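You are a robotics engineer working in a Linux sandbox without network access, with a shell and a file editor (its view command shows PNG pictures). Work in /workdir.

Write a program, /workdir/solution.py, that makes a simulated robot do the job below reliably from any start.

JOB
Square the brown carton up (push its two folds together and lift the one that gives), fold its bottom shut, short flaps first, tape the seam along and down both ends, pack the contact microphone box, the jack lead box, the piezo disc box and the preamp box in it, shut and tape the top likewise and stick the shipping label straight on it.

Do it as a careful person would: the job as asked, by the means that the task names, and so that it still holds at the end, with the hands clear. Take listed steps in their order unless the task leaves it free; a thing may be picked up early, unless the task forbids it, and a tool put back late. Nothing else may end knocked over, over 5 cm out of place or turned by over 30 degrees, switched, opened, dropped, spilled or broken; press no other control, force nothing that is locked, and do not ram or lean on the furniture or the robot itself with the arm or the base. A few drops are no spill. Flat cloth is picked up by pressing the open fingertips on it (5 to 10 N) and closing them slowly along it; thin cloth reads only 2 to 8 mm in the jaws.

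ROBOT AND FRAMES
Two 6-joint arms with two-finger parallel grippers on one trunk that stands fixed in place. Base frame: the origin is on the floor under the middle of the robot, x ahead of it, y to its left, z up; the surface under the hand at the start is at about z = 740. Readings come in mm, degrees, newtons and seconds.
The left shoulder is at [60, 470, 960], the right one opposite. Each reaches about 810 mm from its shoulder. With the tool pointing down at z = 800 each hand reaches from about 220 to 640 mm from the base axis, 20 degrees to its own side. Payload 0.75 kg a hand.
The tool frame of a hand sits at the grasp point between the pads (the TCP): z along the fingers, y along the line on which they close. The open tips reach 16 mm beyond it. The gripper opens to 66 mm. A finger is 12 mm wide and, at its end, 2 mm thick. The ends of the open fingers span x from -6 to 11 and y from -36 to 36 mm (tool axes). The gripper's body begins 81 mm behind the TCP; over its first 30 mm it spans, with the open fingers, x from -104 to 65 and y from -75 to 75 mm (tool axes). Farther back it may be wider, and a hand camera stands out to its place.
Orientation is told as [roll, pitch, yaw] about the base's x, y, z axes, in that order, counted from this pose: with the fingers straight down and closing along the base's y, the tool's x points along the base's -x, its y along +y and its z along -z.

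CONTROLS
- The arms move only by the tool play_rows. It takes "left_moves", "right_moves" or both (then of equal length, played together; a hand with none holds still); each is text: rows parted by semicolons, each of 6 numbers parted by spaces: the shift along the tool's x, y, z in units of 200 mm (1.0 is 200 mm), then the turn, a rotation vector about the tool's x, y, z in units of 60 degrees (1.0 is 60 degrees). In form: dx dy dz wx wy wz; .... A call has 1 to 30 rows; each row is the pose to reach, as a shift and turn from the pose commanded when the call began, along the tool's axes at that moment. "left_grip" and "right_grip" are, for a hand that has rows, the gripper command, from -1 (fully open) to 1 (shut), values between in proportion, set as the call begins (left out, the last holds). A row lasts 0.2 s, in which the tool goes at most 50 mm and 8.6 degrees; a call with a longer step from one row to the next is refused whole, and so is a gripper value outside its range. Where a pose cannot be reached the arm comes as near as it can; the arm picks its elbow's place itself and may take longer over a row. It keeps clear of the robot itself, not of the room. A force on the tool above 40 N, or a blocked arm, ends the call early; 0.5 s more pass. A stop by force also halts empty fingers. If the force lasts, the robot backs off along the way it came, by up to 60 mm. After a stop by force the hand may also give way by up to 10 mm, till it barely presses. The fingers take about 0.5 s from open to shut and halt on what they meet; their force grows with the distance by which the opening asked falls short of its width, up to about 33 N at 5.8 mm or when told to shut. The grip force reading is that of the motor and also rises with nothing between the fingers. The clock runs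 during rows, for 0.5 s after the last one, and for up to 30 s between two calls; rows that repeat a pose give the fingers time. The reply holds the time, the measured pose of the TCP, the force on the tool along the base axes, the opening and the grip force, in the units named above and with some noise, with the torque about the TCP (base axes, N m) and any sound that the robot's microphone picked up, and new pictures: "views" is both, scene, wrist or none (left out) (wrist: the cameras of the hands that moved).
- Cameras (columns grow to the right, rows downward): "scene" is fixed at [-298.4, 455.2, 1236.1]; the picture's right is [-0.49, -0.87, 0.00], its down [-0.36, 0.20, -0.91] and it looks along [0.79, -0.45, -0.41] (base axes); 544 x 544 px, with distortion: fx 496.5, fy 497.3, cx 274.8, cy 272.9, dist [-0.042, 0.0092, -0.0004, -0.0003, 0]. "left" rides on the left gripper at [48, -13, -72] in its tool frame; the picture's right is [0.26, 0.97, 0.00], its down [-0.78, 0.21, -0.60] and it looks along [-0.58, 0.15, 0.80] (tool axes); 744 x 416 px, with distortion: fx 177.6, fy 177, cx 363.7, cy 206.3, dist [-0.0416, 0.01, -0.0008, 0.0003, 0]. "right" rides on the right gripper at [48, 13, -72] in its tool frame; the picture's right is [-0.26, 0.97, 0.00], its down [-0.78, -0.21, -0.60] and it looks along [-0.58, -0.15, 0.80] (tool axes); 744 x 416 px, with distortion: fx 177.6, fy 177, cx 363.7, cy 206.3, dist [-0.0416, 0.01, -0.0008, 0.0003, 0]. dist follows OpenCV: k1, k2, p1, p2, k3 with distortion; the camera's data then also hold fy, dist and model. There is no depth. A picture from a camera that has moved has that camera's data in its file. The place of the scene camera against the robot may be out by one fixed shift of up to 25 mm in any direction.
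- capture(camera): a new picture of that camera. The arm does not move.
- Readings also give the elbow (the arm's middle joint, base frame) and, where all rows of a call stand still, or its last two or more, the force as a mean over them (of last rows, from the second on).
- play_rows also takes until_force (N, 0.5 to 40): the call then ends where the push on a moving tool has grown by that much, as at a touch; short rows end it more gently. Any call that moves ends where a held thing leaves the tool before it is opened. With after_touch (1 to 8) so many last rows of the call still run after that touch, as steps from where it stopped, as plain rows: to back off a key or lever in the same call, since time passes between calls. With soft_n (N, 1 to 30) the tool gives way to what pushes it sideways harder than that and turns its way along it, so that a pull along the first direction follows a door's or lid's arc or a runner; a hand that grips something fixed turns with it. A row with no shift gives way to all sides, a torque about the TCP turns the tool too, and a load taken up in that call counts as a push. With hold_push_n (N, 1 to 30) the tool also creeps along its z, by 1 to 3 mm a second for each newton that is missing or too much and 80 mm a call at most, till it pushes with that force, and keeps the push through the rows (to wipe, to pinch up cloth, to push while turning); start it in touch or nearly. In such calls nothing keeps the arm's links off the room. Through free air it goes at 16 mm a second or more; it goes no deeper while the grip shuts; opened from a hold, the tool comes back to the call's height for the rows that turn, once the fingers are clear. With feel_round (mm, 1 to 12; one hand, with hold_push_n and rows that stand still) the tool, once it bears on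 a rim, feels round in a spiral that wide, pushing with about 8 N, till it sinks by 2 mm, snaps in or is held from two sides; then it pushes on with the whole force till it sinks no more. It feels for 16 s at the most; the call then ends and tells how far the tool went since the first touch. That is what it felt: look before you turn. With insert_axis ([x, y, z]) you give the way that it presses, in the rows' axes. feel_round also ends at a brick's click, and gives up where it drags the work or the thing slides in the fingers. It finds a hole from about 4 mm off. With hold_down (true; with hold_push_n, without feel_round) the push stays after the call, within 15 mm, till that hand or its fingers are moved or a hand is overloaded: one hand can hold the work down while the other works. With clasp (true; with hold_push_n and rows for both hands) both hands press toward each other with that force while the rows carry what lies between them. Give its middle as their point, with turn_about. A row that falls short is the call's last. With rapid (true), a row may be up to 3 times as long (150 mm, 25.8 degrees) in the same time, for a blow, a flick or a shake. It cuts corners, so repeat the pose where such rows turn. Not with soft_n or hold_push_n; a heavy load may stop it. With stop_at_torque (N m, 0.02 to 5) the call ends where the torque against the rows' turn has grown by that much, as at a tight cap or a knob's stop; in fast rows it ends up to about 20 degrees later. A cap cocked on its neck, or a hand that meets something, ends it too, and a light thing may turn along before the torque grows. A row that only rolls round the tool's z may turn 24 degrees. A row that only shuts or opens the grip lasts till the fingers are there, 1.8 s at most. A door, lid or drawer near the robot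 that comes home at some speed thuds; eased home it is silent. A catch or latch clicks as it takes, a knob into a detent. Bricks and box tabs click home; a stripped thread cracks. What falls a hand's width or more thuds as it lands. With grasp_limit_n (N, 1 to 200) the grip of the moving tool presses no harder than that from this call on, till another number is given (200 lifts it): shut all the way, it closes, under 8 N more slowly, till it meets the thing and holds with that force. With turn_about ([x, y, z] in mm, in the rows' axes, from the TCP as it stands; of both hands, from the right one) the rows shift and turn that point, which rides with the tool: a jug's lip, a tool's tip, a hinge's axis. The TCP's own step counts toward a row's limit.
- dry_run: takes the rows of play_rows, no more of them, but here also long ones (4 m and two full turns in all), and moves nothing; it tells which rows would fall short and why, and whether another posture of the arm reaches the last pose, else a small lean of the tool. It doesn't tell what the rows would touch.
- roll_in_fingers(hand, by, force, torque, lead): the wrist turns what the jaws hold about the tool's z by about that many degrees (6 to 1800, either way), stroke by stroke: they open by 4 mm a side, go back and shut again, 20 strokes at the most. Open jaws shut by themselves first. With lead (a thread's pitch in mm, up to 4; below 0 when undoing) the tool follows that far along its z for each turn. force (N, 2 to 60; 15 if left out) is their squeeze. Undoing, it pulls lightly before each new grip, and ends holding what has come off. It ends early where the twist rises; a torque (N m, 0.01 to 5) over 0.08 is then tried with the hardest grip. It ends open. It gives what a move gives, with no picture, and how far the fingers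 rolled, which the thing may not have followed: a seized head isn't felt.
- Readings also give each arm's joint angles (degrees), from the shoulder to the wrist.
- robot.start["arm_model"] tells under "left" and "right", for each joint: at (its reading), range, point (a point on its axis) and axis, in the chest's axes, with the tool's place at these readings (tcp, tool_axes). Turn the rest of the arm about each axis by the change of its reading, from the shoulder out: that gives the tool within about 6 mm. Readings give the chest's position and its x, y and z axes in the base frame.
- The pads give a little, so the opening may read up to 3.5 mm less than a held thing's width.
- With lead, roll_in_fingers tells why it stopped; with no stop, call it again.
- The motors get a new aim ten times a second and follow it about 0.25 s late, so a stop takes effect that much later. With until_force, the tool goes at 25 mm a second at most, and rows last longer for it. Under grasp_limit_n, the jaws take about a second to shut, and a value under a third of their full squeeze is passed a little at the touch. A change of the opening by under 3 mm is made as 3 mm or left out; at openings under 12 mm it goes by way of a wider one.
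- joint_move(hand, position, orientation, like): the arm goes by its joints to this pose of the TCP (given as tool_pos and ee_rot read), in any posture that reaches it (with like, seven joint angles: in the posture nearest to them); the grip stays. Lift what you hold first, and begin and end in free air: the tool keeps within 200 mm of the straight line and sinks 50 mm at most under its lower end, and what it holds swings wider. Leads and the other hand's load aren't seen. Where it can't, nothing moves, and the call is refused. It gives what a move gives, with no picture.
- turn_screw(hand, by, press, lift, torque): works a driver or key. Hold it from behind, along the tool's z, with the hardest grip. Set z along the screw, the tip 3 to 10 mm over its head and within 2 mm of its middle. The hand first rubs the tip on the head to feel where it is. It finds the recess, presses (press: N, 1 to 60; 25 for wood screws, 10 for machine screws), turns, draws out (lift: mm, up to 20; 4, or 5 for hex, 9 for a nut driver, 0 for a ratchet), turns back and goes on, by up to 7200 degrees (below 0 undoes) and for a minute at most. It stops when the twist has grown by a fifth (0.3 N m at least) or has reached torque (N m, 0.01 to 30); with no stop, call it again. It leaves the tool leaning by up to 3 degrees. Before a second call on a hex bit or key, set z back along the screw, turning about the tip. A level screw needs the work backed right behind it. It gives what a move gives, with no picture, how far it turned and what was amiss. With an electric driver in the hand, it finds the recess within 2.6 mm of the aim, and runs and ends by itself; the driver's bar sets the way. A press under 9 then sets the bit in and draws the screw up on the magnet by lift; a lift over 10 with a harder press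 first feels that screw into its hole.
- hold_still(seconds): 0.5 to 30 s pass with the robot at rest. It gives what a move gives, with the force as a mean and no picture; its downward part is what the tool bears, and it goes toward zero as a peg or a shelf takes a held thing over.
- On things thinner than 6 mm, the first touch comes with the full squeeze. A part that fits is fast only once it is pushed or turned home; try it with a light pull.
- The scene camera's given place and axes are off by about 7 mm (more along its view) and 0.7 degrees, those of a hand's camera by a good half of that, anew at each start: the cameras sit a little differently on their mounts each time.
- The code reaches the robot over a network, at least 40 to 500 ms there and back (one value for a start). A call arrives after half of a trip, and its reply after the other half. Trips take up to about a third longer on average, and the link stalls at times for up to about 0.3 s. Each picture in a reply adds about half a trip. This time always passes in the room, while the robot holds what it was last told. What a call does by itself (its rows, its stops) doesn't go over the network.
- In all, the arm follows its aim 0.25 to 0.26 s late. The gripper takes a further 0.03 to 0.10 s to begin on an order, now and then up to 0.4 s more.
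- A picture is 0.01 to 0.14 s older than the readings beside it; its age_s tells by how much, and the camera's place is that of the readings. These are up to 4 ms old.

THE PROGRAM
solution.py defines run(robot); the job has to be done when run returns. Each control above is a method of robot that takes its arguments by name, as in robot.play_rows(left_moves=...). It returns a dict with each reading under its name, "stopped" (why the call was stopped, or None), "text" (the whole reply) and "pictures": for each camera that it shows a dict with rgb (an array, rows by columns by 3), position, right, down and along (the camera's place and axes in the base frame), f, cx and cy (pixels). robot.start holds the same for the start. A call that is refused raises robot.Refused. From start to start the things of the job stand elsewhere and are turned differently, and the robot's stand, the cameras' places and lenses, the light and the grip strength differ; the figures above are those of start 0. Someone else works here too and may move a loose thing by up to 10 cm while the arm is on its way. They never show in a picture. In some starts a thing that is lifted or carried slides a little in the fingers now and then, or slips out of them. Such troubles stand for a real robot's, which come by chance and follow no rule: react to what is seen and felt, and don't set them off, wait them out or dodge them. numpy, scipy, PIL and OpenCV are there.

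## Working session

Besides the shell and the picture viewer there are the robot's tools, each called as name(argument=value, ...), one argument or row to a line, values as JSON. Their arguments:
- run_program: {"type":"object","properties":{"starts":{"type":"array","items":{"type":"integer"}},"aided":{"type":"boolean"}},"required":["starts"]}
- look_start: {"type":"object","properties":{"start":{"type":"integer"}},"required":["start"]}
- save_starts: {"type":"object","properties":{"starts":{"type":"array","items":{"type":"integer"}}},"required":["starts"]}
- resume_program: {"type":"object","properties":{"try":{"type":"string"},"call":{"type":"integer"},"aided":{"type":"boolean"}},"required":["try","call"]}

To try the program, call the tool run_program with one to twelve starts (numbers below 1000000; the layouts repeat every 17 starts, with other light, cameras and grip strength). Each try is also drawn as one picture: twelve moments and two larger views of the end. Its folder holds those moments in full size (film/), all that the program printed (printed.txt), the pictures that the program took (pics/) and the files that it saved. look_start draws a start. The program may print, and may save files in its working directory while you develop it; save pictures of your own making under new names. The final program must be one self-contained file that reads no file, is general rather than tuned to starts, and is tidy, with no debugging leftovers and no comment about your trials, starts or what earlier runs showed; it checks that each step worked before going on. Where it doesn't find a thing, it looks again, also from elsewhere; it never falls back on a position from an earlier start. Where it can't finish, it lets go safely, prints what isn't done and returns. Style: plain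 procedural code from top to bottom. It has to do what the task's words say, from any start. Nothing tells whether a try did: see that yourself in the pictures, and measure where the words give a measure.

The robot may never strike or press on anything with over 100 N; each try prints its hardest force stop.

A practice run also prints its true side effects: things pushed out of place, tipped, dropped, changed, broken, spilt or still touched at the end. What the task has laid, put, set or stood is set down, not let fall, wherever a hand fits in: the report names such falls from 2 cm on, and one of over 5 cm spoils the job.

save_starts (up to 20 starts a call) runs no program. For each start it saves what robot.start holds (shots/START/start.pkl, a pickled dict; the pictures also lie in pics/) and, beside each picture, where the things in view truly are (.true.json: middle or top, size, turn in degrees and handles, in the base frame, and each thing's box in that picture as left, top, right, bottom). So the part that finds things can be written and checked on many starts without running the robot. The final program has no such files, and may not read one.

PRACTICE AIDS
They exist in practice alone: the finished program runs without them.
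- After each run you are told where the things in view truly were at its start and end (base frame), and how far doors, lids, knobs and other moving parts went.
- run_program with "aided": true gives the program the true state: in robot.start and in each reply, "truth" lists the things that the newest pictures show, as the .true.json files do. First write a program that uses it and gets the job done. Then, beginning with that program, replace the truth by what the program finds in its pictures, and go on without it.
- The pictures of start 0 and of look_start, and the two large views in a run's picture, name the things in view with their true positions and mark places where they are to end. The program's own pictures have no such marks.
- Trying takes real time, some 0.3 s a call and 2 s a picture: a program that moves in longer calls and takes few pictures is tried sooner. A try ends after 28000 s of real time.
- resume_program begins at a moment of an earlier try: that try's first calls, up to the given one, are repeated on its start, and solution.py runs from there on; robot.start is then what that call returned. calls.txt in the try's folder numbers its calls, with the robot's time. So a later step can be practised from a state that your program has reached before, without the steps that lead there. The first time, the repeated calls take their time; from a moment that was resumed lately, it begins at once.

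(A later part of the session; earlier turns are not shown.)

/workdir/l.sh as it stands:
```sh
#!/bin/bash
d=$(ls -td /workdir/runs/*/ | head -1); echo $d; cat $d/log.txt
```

resume_program(
  try="059_start0",
  call=52,
  aided=true,
)

```text
start 0: the program ran to its end; ended at 216 s after 43 calls; force stops 0; side effects: pk carton back bottom is still touched; pk carton front bottom is still touched; picture: runs/060_start0/film.png
truly, at the start (base frame, mm): brown carton middle [424.0, 85.0, 742.0], turned -90.0 degrees; contact microphone box middle [418.0, 416.0, 767.0], turned 76.0 degrees; brown carton inside top [382.0, 85.0, 818.0], turned -90.0 degrees; jack lead box middle [453.0, 251.0, 764.0], turned -176.0 degrees; piezo disc box middle [603.0, 314.0, 762.0], turned 47.0 degrees; preamp box middle [312.0, 270.0, 766.0], turned 41.0 degrees; shipping label middle [427.0, -441.0, 815.0], turned -84.0 degrees; brown carton back bottom flap middle [338.0, -65.0, 751.0], turned to 0.0 degrees (shut 90.0, open 0.0); brown carton back wall middle [425.0, -65.0, 751.0], turned to 178.0 degrees (shut 90.0, open 0.0); brown carton right bottom flap middle [342.0, -95.0, 744.0], turned to -0.0 degrees (shut 90.0, open 0.0); brown carton front bottom flap middle [338.0, 85.0, 742.0], turned to 0.0 degrees (shut 90.0, open 0.0); brown carton left bottom flap middle [342.0, 115.0, 748.0], turned to 0.0 degrees (shut 90.0, open 0.0); brown carton back top flap middle [511.0, -65.0, 751.0], turned to 0.0 degrees (shut 90.0, open 0.0); brown carton left wall middle [424.0, 115.0, 748.0], turned to 2.0 degrees (shut 90.0, open 0.0); brown carton front top flap middle [511.0, 85.0, 742.0], turned to 0.0 degrees (shut 90.0, open 0.0); brown carton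 left top flap middle [507.0, 115.0, 748.0], turned to 0.0 degrees (shut 90.0, open 0.0)
truly, at the end (base frame, mm): brown carton middle [339.0, -87.0, 864.0], turned -41.0 degrees; brown carton inside top [390.0, -29.0, 906.0], turned -41.0 degrees; jack lead box middle [453.0, 251.0, 764.0], turned -176.0 degrees; piezo disc box middle [603.0, 314.0, 762.0], turned 47.0 degrees; preamp box middle [312.0, 270.0, 766.0], turned 41.0 degrees; shipping label middle [427.0, -441.0, 815.0], turned -84.0 degrees; brown carton left bottom flap middle [336.0, 20.0, 908.0], turned to 90.0 degrees (shut 90.0, open 0.0); brown carton back bottom flap middle [410.0, 5.0, 912.0], turned to 90.3 degrees (shut 90.0, open 0.0); brown carton front bottom flap middle [364.0, -58.0, 912.0], turned to 90.3 degrees (shut 90.0, open 0.0); brown carton left wall middle [306.0, 44.0, 864.0], turned to 92.4 degrees (shut 90.0, open 0.0); brown carton back wall middle [435.0, 34.0, 864.0], turned to 87.6 degrees (shut 90.0, open 0.0); brown carton right wall middle [468.0, -96.0, 864.0], turned to 92.4 degrees (shut 90.0, open 0.0); brown carton left top flap middle [306.0, 44.0, 781.0], turned to -1.3 degrees (shut 90.0, open 0.0); brown carton front top flap middle [342.0, -83.0, 778.0], turned to 6.2 degrees (shut 90.0, open 0.0); brown carton back top flap middle [434.0, 33.0, 778.0], turned to 1.4 degrees (shut 90.0, open 0.0); red tape gun middle [439.0, -264.0, 769.0], turned 8.0 degrees
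truly, parts that move: brown carton back bottom flap turns from 90 (shut) to 0 (open) degrees: 0 at the start, -19.8 to 90.3 on the way, 90.3 at the end; brown carton back wall turns from 90 (shut) to 0 (open) degrees: 178 at the start, 45 to 178 on the way, 87.6 at the end; brown carton right bottom flap turns from 90 (shut) to 0 (open) degrees: -0 at the start, -0.5 to 152.7 on the way, 90 at the end; brown carton front bottom flap turns from 90 (shut) to 0 (open) degrees: 0 at the start, -1.4 to 90.3 on the way, 90.3 at the end; brown carton left bottom flap turns from 90 (shut) to 0 (open) degrees: 0 at the start, -0.4 to 148.3 on the way, 90 at the end; brown carton back top flap turns from 90 (shut) to 0 (open) degrees: 0 at the start, -1.1 to 1.4 on the way, 1.4 at the end; brown carton left wall turns from 90 (shut) to 0 (open) degrees: 2 at the start, 2 to 135 on the way, 92.4 at the end; brown carton front top flap turns from 90 (shut) to 0 (open) degrees: 0 at the start, 0 to 7.3 on the way, 6.2 at the end
```

```bash
cd /workdir && ./l.sh | cut -c1-190
```

```text
/workdir/runs/060_start0/
room 15
in t=118.1 | l [342,329,999] off [2,-1,-1] F [6,-3,0] w 0.0 | r [324,11,805] off [0,-2,-2] F [-4,-5,4] w 62.0
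shut t=120.7 | l [342,330,999] off [2,0,-1] F [5,-3,0] w 0.0 | r [327,11,845] off [3,-1,0] F [3,5,-6] w 4.0
stood t=127.5 | l [341,331,999] off [1,1,-1] F [3,-2,0] w 0.0 | r [417,-24,981] off [0,1,3] F [0,0,4] w 3.0
  see#3 carton 0.84 [413,-14,864] phi 88 th 17 -8/1/1/0 || [414,-14,864] yaw -91 tilt 90 phi 88 th 17 b -7/-0/0/-0 t ?/?/1/1
== stood t=137.9
pinched t=147.9 | l [418,91,976] off [0,0,0] F [3,-4,0] w 2.3 | r [408,-119,975] off [0,-1,-1] F [2,2,5] w 2.3
twisted t=155.8 | l [368,75,984] off [-7,-4,-1] F [0,-3,-3] w 2.3 | r [398,-133,985] off [3,-4,-1] F [-3,-4,-1] w 2.4
  see#6 carton 0.86 [386,-26,864] phi 100 th 87 -8/1/-1/0 || [388,-25,864] yaw -79 tilt 90 phi 101 th 87 b -7/-0/0/0 t ?/-1/1/1
== square t=166.6
   !! 179.1 stopped in row 3 (right hand): the held thing left the tool; the commanded pose is now the measured one
creased t=179.1 | l [369,77,892] off [0,0,0] F [0,0,0] w 20.9 | r [408,-129,891] off [0,0,0] F [0,0,0] w 19.2
  see#9 carton 0.89 [390,-28,865] phi 135 th 87 -8/92/-1/94 || [392,-28,864] yaw -44 tilt 90 phi 136 th 87 b -8/92/-1/92 t ?/-1/1/?
== creased t=194.8
long t=206.8 | l [405,5,985] off [-5,-3,-1] F [-3,7,-4] w 65.9 | r [348,-84,902] off [-8,4,-4] F [-2,3,9] w 66.0
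long t=212.6 | l [360,-7,930] off [-5,-4,0] F [1,-4,25] w 65.9 | r [352,-85,903] off [-4,3,-3] F [0,1,0] w 66.0
  see#12 carton 0.78* [388,-28,863] phi 139 th 90 92/92/88/92 || [387,-26,864] yaw -41 tilt 90 phi 139 th 92 b 90/90/90/90 t 1/-1/6/?
== shut t=215.1
```

```bash
cd /workdir; for f in e27 e28 e30 e31; do echo "#### $f"; cat dev/$f.py; done
```

```text
#### e27
GT = np.column_stack([V(0.8, 0, 0.6), V(0, -1, 0), V(0.6, 0, -0.8)])
ROLLER = GT @ V(141.5 + 45, -50.5 + 16.3, 2)
def gun_at(c, d, along, z, lean, across=0):
    x, y = -(EZ * cosd(lean) + d * sind(lean)), -(d * cosd(lean) - EZ * sind(lean))
    R = np.column_stack([x, y, np.cross(x, y)]) @ GT.T
    return c + along * d + across * np.cross(d, EZ) + z * EZ - R @ ROLLER, R
def gun_truth(cam="scene", c=None, d=None):
    r = S["robot"].capture(camera=cam)
    p, R = where("right")
    c, d = S["carton"]
    C = np.column_stack([d, np.cross(d, EZ), EZ])
    for t in r.get("truth", []):
        if "gun" in t["name"]:
            g, hd = V(*t["centre"]), V(*t["handles"][0])
            a = unit(g - hd); z = R @ GT[:, 2]; z = unit(z - a * (z @ a))
            x = turn(z, -9.94) @ a
            roller = g + 141.5 * x - 50.5 * np.cross(z, x)
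            log("   roller true %s read %s lean %.0f tip %.1f yaw %.1f" % ((C.T @ (roller - c)).round(), (C.T @ (p + R @ ROLLER - c)).round(), np.degrees(np.arctan2(-x @ d, -x[2])), np.degrees(np.arcsin(z[2])), np.degrees(np.arcsin(z @ d))))
        elif "tape" in t["name"]: log("   " + str(t))
    truth(r)

def trim(h, normal=None, gain=0.8):
    """Correct the commands by the error that is left, but for its part along the contact's normal."""
    (p, R), (pm, Rm), point = S["aim"][h], where(h), S["point"][h]
    if normal is not None:
        p = p + normal * (normal @ (pm + Rm @ point - p - R @ point))
    q = ik(h, p, R, S["q"][h])
    S["trim"][h] = S["trim"][h] + gain * np.clip(q - S["offset"][h] - joints(h), -4, 4)

def to(along, z, lean, fd=0, fz=0, mm=8, normal=None, cam="scene", gain=0.8, **k):
    c, d = S["carton"]
    go({"right": gun_at(c, d, along, z, lean)}, mm=mm, deg=4, push={"right": fd * d - fz * EZ}, **k); show("%s %s %s" % (along, z, lean), ["right"])
    gun_truth(cam); trim("right", normal, gain)
#### e28
def run(robot):
    load_state(robot, "040_start2")
    G = turn(EZ, 6); g0 = V(498, -258, 769)
    p = g0 + G @ V(-45, -16.3, -2)
    R = G @ frame(V(sind(32), 0, -cosd(32)), EX)
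    c, d = V(395, -24.5, 0), heading(141)
    keys = [(p + V(0, -40, 150), R), (p + V(0, 0, 60), R), (p, R), (p + V(0, -60, 290), R)]
    q = posture_for("right", keys); log(str(q.round()))
    for k in keys[1:]:
        q = follow("right", line(fk("right", q), k, 20), q)[-1]; log(str(q.round()))
    p0, R0 = S["aim"]["right"]
    go({"right": (p0 + V(0, -150, 60), R0)}, grips={"right": 50})
    swing({"right": posture_for("right", keys)})
    go({"right": keys[1]}); settle(["right"])
    go({"right": (p, R)}, mm=15, views="wrist"); show("at", ["right"])
    grip("right", 0)
    go({"right": (p + V(0, 0, 60), R)}, mm=10)
    go({"right": keys[3]}, mm=20); show("up", ["right"]); gun_truth()
    tape = [gun_at(c, d, -170, 950, -30), gun_at(c, d, -120, 860, -35), gun_at(c, d, -108, 926, 0), gun_at(c, d, 108, 926, 0), gun_at(c, d, 120, 860, 55)]
    q = posture_for("right", tape); log(str(q.round()))
    for qq in joint_line("right", S["q"]["right"], q)[::3]:
        pp, RR = fk("right", qq); log("[roller %s" % (pp + RR @ ROLLER).round())
    swing({"right": q}); settle(["right"]); show("start", ["right"]); gun_truth(); gun_truth("left"); gun_truth("right")
#### e30
def run(robot):
    load_state(robot, "043_start2")
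    c, d = S["carton"]
    v = np.cross(d, EZ)
    p, R = S["aim"]["left"]
    go({"left": (p + 20 * d + 25 * EZ, R)}, mm=6, push={"left": np.zeros(3)}, views="both"); truth()
    w = heading(68)
    RL = frame(-w * sind(52) - EZ * cosd(52), w)
    side = tip(c + 15 * d + 56 * v + 918 * EZ, RL)
    go({"left": (p + 60 * d + 50 * v + 45 * EZ, R)}, mm=15)
    go({"left": (side[0] + 25 * EZ + 10 * v, RL)}, mm=15)
    go({"left": side}, mm=8, push={"left": -14 * EZ}, views="both"); show("side", ["left"]); truth()
    to(30, 926, -10, 3, 10, mm=6, normal=EZ)
    to(80, 926, 15, 3, 8, mm=6, normal=EZ)
    to(104, 926, 35, 3, 4, mm=4, normal=EZ, cam="left")
    to(124, 922, 50, 2, 2, mm=4, gain=0)
    to(121, 895, 60, -5, 3, mm=4, normal=d)
    to(121, 862, 60, -6, 3, mm=4, normal=d)
    for lean in (48, 36, 24):
        to(121, 862, lean, -6, 0, mm=4, normal=d)
#### e31
def look_pose(h, eye, target, x_hint):
    """Tool pose that puts the hand's camera at eye, looking at target."""
    along = V(-0.58, 0.15 * -MIRROR[h], 0.80)
    C = frame(along, -EX)
    W = frame(target - eye, x_hint)
    R = W @ C.T
    return eye - R @ V(48, 13 * MIRROR[h], -72), R

def run(robot):
    load_state(robot, "044_start2")
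    c, d = S["carton"]
    v = np.cross(d, EZ)
    go({"right": gun_at(c, d, 160, 880, 24)}, mm=8, push={"right": np.zeros(3)}, views="both"); show("away", ["right"]); gun_truth()
    go({"right": gun_at(c, d, 170, 990, 24)}, mm=15, views="both"); show("up", ["right"]); gun_truth()
    p, R = S["aim"]["left"]
    go({"left": (p + 30 * EZ + 20 * v, R)}, mm=6, push={"left": np.zeros(3)}, views="scene"); truth()
    G = turn(EZ, 6); g0 = V(498, -258, 769)
    p = g0 + G @ V(-45, -16.3, -2)
    R = G @ GT.T
    log("GT" + str(to_rpy(R).round()) + str(to_rpy(G @ frame(V(sind(32), 0, -cosd(32)), EX)).round()))
    R = G @ frame(V(sind(35), 0, -cosd(35)), EX)
    keys = [(p + V(0, -60, 290), R), (p + V(0, 0, 60), R), (p, R)]
    go({"right": gun_at(c, d, -100, 1000, -20)}, mm=25)
    q = posture_for("right", keys)
    swing({"right": q}, views="scene"); show("swung"); gun_truth()
    go({"right": keys[1]}, mm=20); settle(["right"]); show("above"); gun_truth()
    go({"right": keys[2]}, mm=5); show("down"); gun_truth()
    S["weight"]["right"] = (np.zeros(3), np.zeros(3)); S["point"]["right"] = np.zeros(3)
    grip("right", 50, views="scene"); show("open"); log(str([t for t in S["last"]["truth"] if "gun" in t["name"]]))
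    go({"right": (p + V(0, 0, 120), R)}, mm=15, views="scene"); show("off"); log(str([t for t in S["last"]["truth"] if "gun" in t["name"]]))
    p, R = S["aim"]["left"]
    go({"left": (p + 60 * EZ + 60 * d + 30 * v, R)}, mm=20)
    pl = look_pose("left", c + 230 * d + 10 * v + 1010 * EZ, c + 100 * d + 870 * EZ, -d)
    pr = look_pose("right", V(490, -240, 990), c - 108 * d + 870 * EZ, EZ)
    swing({"left": posture_for("left", [pl]), "right": posture_for("right", [pr])}, views="both"); show("look"); truth()
    carton_now(things())
```

View /workdir/runs/060_start0/film.png

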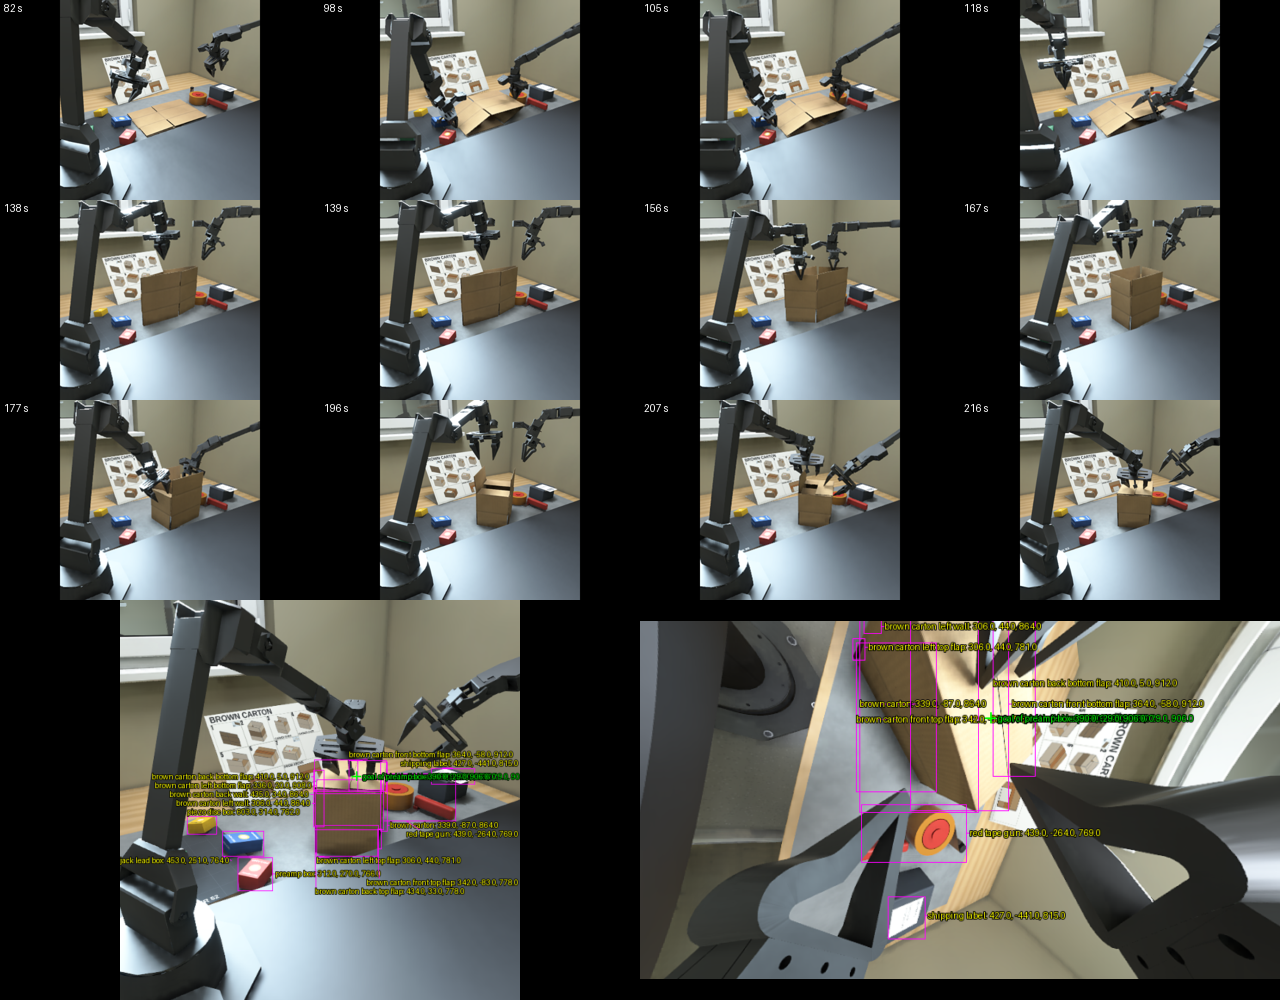

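```bash
cd /workdir && cat dev/e29.py; for r in 043 044 045; do cut -c1-175 runs/${r}_start2/log.txt | grep -v "carton\b.*yaw\|^ *b \|th " | head -42; done
```

```text
def run(robot):
    load_state(robot, "041_start2")
    c, d = S["carton"] = V(396, -22, 0), heading(141)
    S["point"]["right"], S["weight"]["right"], S["trim"]["right"] = ROLLER, (3.5 * EZ, GT @ V(70, 16, 0)), np.zeros(6)
    def to(along, z, lean, fd=0, fz=0, mm=8, normal=None, cam="scene", **k):
        go({"right": gun_at(c, d, along, z, lean)}, mm=mm, deg=4, push={"right": fd * d - fz * EZ}, **k); show("%s %s %s" % (along, z, lean), ["right"])
        gun_truth(cam); trim("right", normal); log("   trim %s" % S["trim"]["right"].round(1))
    to(-150, 860, -40, mm=15); to(-135, 860, -40)
    to(-121, 860, -40, 6, mm=4, normal=d)
    to(-121, 885, -40, 6, -2, mm=4, normal=d)
    to(-121, 912, -35, 5, -3, mm=4, normal=d)
    to(-117, 932, -30, 0, -3, mm=4)
    to(-95, 932, -25, 3, 0, mm=4, cam="left")
    to(-90, 926, -20, 3, 10, mm=3, normal=EZ)
    to(-60, 926, -15, 3, 10, mm=4, normal=EZ)
    to(-30, 926, -15, 3, 10, mm=4, normal=EZ); gun_truth("left")
-150 860 -40 t=225.9  | r [629,-209,980] off [2,-2,0] F [-1,0,-2] w 21.9
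   roller true [-156.   -1.  860.] read [-153.   -0.  859.] lean -39 tip 1.4 yaw -1.2
   trim [ 0.2 -0.3  0.4 -0.  -0.2  0.4]
-135 860 -40 t=227.0  | r [615,-195,969] off [-1,3,-12] F [15,2,-7] w 21.9
   roller true [-132.   -2.  853.] read [-131.   -2.  851.] lean -41 tip 2.6 yaw -1.3
   trim [-0.  -1.4  0.8  0.2 -0.6  0. ]
-121 860 -40 t=228.8  | r [599,-188,982] off [-5,0,1] F [12,-1,-6] w 21.9
   roller true [-122.   -3.  858.] read [-116.   -4.  862.] lean -38 tip 1.1 yaw -1.1
   trim [ 0.3 -1.2  0.6  0.  -1.2  0.3]
   !! heard: rip
-121 885 -40 t=231.0  | r [600,-182,1008] off [-5,6,2] F [8,-2,-10] w 21.9
   roller true [-121.    1.  882.] read [-113.    0.  887.] lean -37 tip 1.0 yaw -1.6
   trim [ 0.3 -1.9  1.9  0.2 -2.2  0.1]
   !! heard: rip, rip
-121 912 -35 t=233.9  | r [584,-166,1055] off [-12,16,10] F [11,2,-5] w 21.9
   roller true [-94.   8. 926.] read [-95.   7. 929.] lean -35 tip 1.3 yaw -0.2
   trim [ 0.9 -3.2  5.  -0.3 -3.9 -2.7]
-117 932 -30 t=236.5  | r [576,-170,1076] off [-8,2,-1] F [5,1,-8] w 21.9
   roller true [-119.    3.  927.] read [-113.    2.  929.] lean -27 tip -0.1 yaw 1.3
   trim [ 0.2 -1.   1.8 -0.8 -0.8 -1.3]
-95 932 -25 t=239.4  | r [543,-140,1078] off [-13,9,-8] F [13,3,-2] w 21.9
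   roller true [-80.  -6. 926.] read [-75.  -7. 927.] lean -25 tip 2.2 yaw -1.1
   trim [-0.9 -0.5  0.2 -0.9 -0.8 -1.9]
   !! heard: rip
-90 926 -20 t=241.6  | r [540,-141,1084] off [-1,-3,-6] F [8,2,4] w 21.9
   roller true [-87.   1. 924.] read [-91.  -5. 920.] lean -21 tip 0.2 yaw 0.5
   trim [-0.8 -0.1  0.  -0.  -1.1 -2.8]
   !! heard: rip, rip
-60 926 -15 t=244.9  | r [506,-111,1091] off [-1,-1,-6] F [6,1,5] w 21.9
   roller true [-54.   2. 925.] read [-59.  -3. 920.] lean -17 tip -0.3 yaw -0.0
   trim [-0.7  0.1 -0.2 -0.1 -1.4 -2.7]
   !! heard: rip
-30 926 -15 t=247.2  | r [483,-89,1092] off [-1,2,-6] F [8,3,8] w 21.9
   roller true [-25.   3. 925.] read [-30.  -0. 920.] lean -17 tip 0.1 yaw -0.3
   trim [-0.9 -0.   0.1  0.5 -1.6 -2.9]
   roller true [-25.   3. 925.] read [-30.  -0. 920.] lean -17 tip 0.1 yaw -0.3
side t=254.9  | l [430,45,927] off [6,3,-1] F [7,-2,23] w 65.9
   !! heard: rip, rip
30 926 -10 t=258.2  | r [423,-41,1098] off [-3,3,-6] F [8,4,7] w 21.9
   roller true [ 38.   2. 925.] read [ 32.  -1. 920.] lean -12 tip 0.2 yaw -0.5
   !! heard: rip, rip, rip
80 926 15 t=263.4  | r [319,44,1112] off [-4,5,-3] F [-2,-9,1] w 21.9
   roller true [ 82.   4. 925.] read [ 83.   3. 924.] lean 15 tip 0.2 yaw -1.4
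   !! heard: rip
104 926 35 t=269.4  | r [253,99,1095] off [-2,5,-3] F [1,-9,-2] w 21.9
   roller true [107.   6. 926.] read [108.   4. 923.] lean 34 tip 0.4 yaw -1.1
124 922 50 t=273.8  | r [207,134,1063] off [0,0,-5] F [0,-14,-6] w 21.9
   roller true [125.   2. 917.] read [126.  -1. 916.] lean 48 tip 0.3 yaw 0.8
   !! heard: rip
121 895 60 t=277.3  | r [198,143,1012] off [7,-4,-6] F [-3,-10,-4] w 23.2
   roller true [129.  -8. 877.] read [116.  -3. 886.] lean 53 tip 1.1 yaw 5.0
   !! heard: rip
121 862 60 t=279.9  | r [196,142,980] off [5,-5,-5] F [-6,-2,-1] w 23.2
   roller true [128. -10. 845.] read [114.  -3. 856.] lean 53 tip 2.4 yaw 3.8
   !! heard: snap
121 862 48 t=282.7  | r [217,124,1007] off [4,-5,-5] F [-6,20,-7] w 24.0
   roller true [132. -14. 848.] read [109.  -2. 861.] lean 41 tip 4.0 yaw 3.8
121 862 36 t=285.5  | r [243,98,1042] off [3,-9,9] F [-6,18,-2] w 24.0
   roller true [136. -14. 864.] read [111.  -1. 871.] lean 27 tip 3.3 yaw 2.4
121 862 24 t=288.2  | r [270,79,1057] off [1,-5,10] F [-6,16,2] w 24.0
   roller true [145. -11. 872.] read [119.   1. 872.] lean 14 tip 3.4 yaw 1.6
away t=290.2  | r [253,99,1071] off [15,-9,7] F [-1,-11,-7] w 21.9
   roller true [145.  10. 886.] read [143.   5. 887.] lean 22 tip -1.1 yaw -0.3
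up t=292.7  | r [246,108,1182] off [15,-7,8] F [-2,-16,-12] w 21.9
   roller true [156.  12. 998.] read [155.   8. 998.] lean 22 tip -1.2 yaw -0.2
GT[   0.   37. -174.][   0.   32. -174.]
swung t=305.5  | l [438,59,955] off [1,1,-3] F [3,-3,-3] w 65.9 | r [455,-354,1062] off [0,-15,5] F [8,2,-2] w 21.9
   roller true [-408. -113. 1016.] read [-413. -117. 1064.] lean 69 tip 74.7 yaw -9.9
above t=310.8  | l [438,59,956] off [1,0,-2] F [4,-3,-2] w 65.9 | r [455,-279,826] off [0,0,-1] F [-5,-3,-2] w 21.9
   roller true [-360.  -55.  776.] read [-364.  -55.  821.] lean 66 tip 72.1 yaw -10.3
down t=314.0  | l [438,59,957] off [1,0,-1] F [3,-2,-1] w 65.9 | r [462,-276,774] off [7,3,7] F [-4,-3,2] w 21.9
   roller true [-370.  -46.  770.] read [-368.  -49.  774.] lean 87 tip 87.6 yaw -1.2
open t=315.4  | l [438,59,957] off [1,0,-1] F [4,-2,-2] w 65.9 | r [463,-276,773] off [8,3,6] F [0,-1,3] w 49.7
[{'name': 'red tape gun', 'centre': [510.0, -256.0, 769.0], 'size': [307.0, 125.0, 58.0], 'yaw': 6.0, 'tilt': 0, 'foot_top_z': [740.0, 798.0], 'handles': [[418.0, -282.0, 769.
off t=317.8  | l [438,59,958] off [1,0,0] F [2,-2,-2] w 65.9 | r [454,-277,887] off [-1,2,0] F [0,-1,-6] w 49.7
[{'name': 'red tape gun', 'centre': [510.0, -256.0, 769.0], 'size': [307.0, 125.0, 58.0], 'yaw': 6.0, 'tilt': 0, 'foot_top_z': [740.0, 798.0], 'handles': [[418.0, -282.0, 769.
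look t=323.7  | l [265,91,940] off [1,1,-4] F [5,-7,0] w 65.9 | r [482,-169,937] off [-3,5,4] F [-10,-5,-1] w 49.7
   walls {'brown carton': [341, -79, 864], 'left wall': [306, 49, 864], 'right wall': [471, -86, 864]}
```

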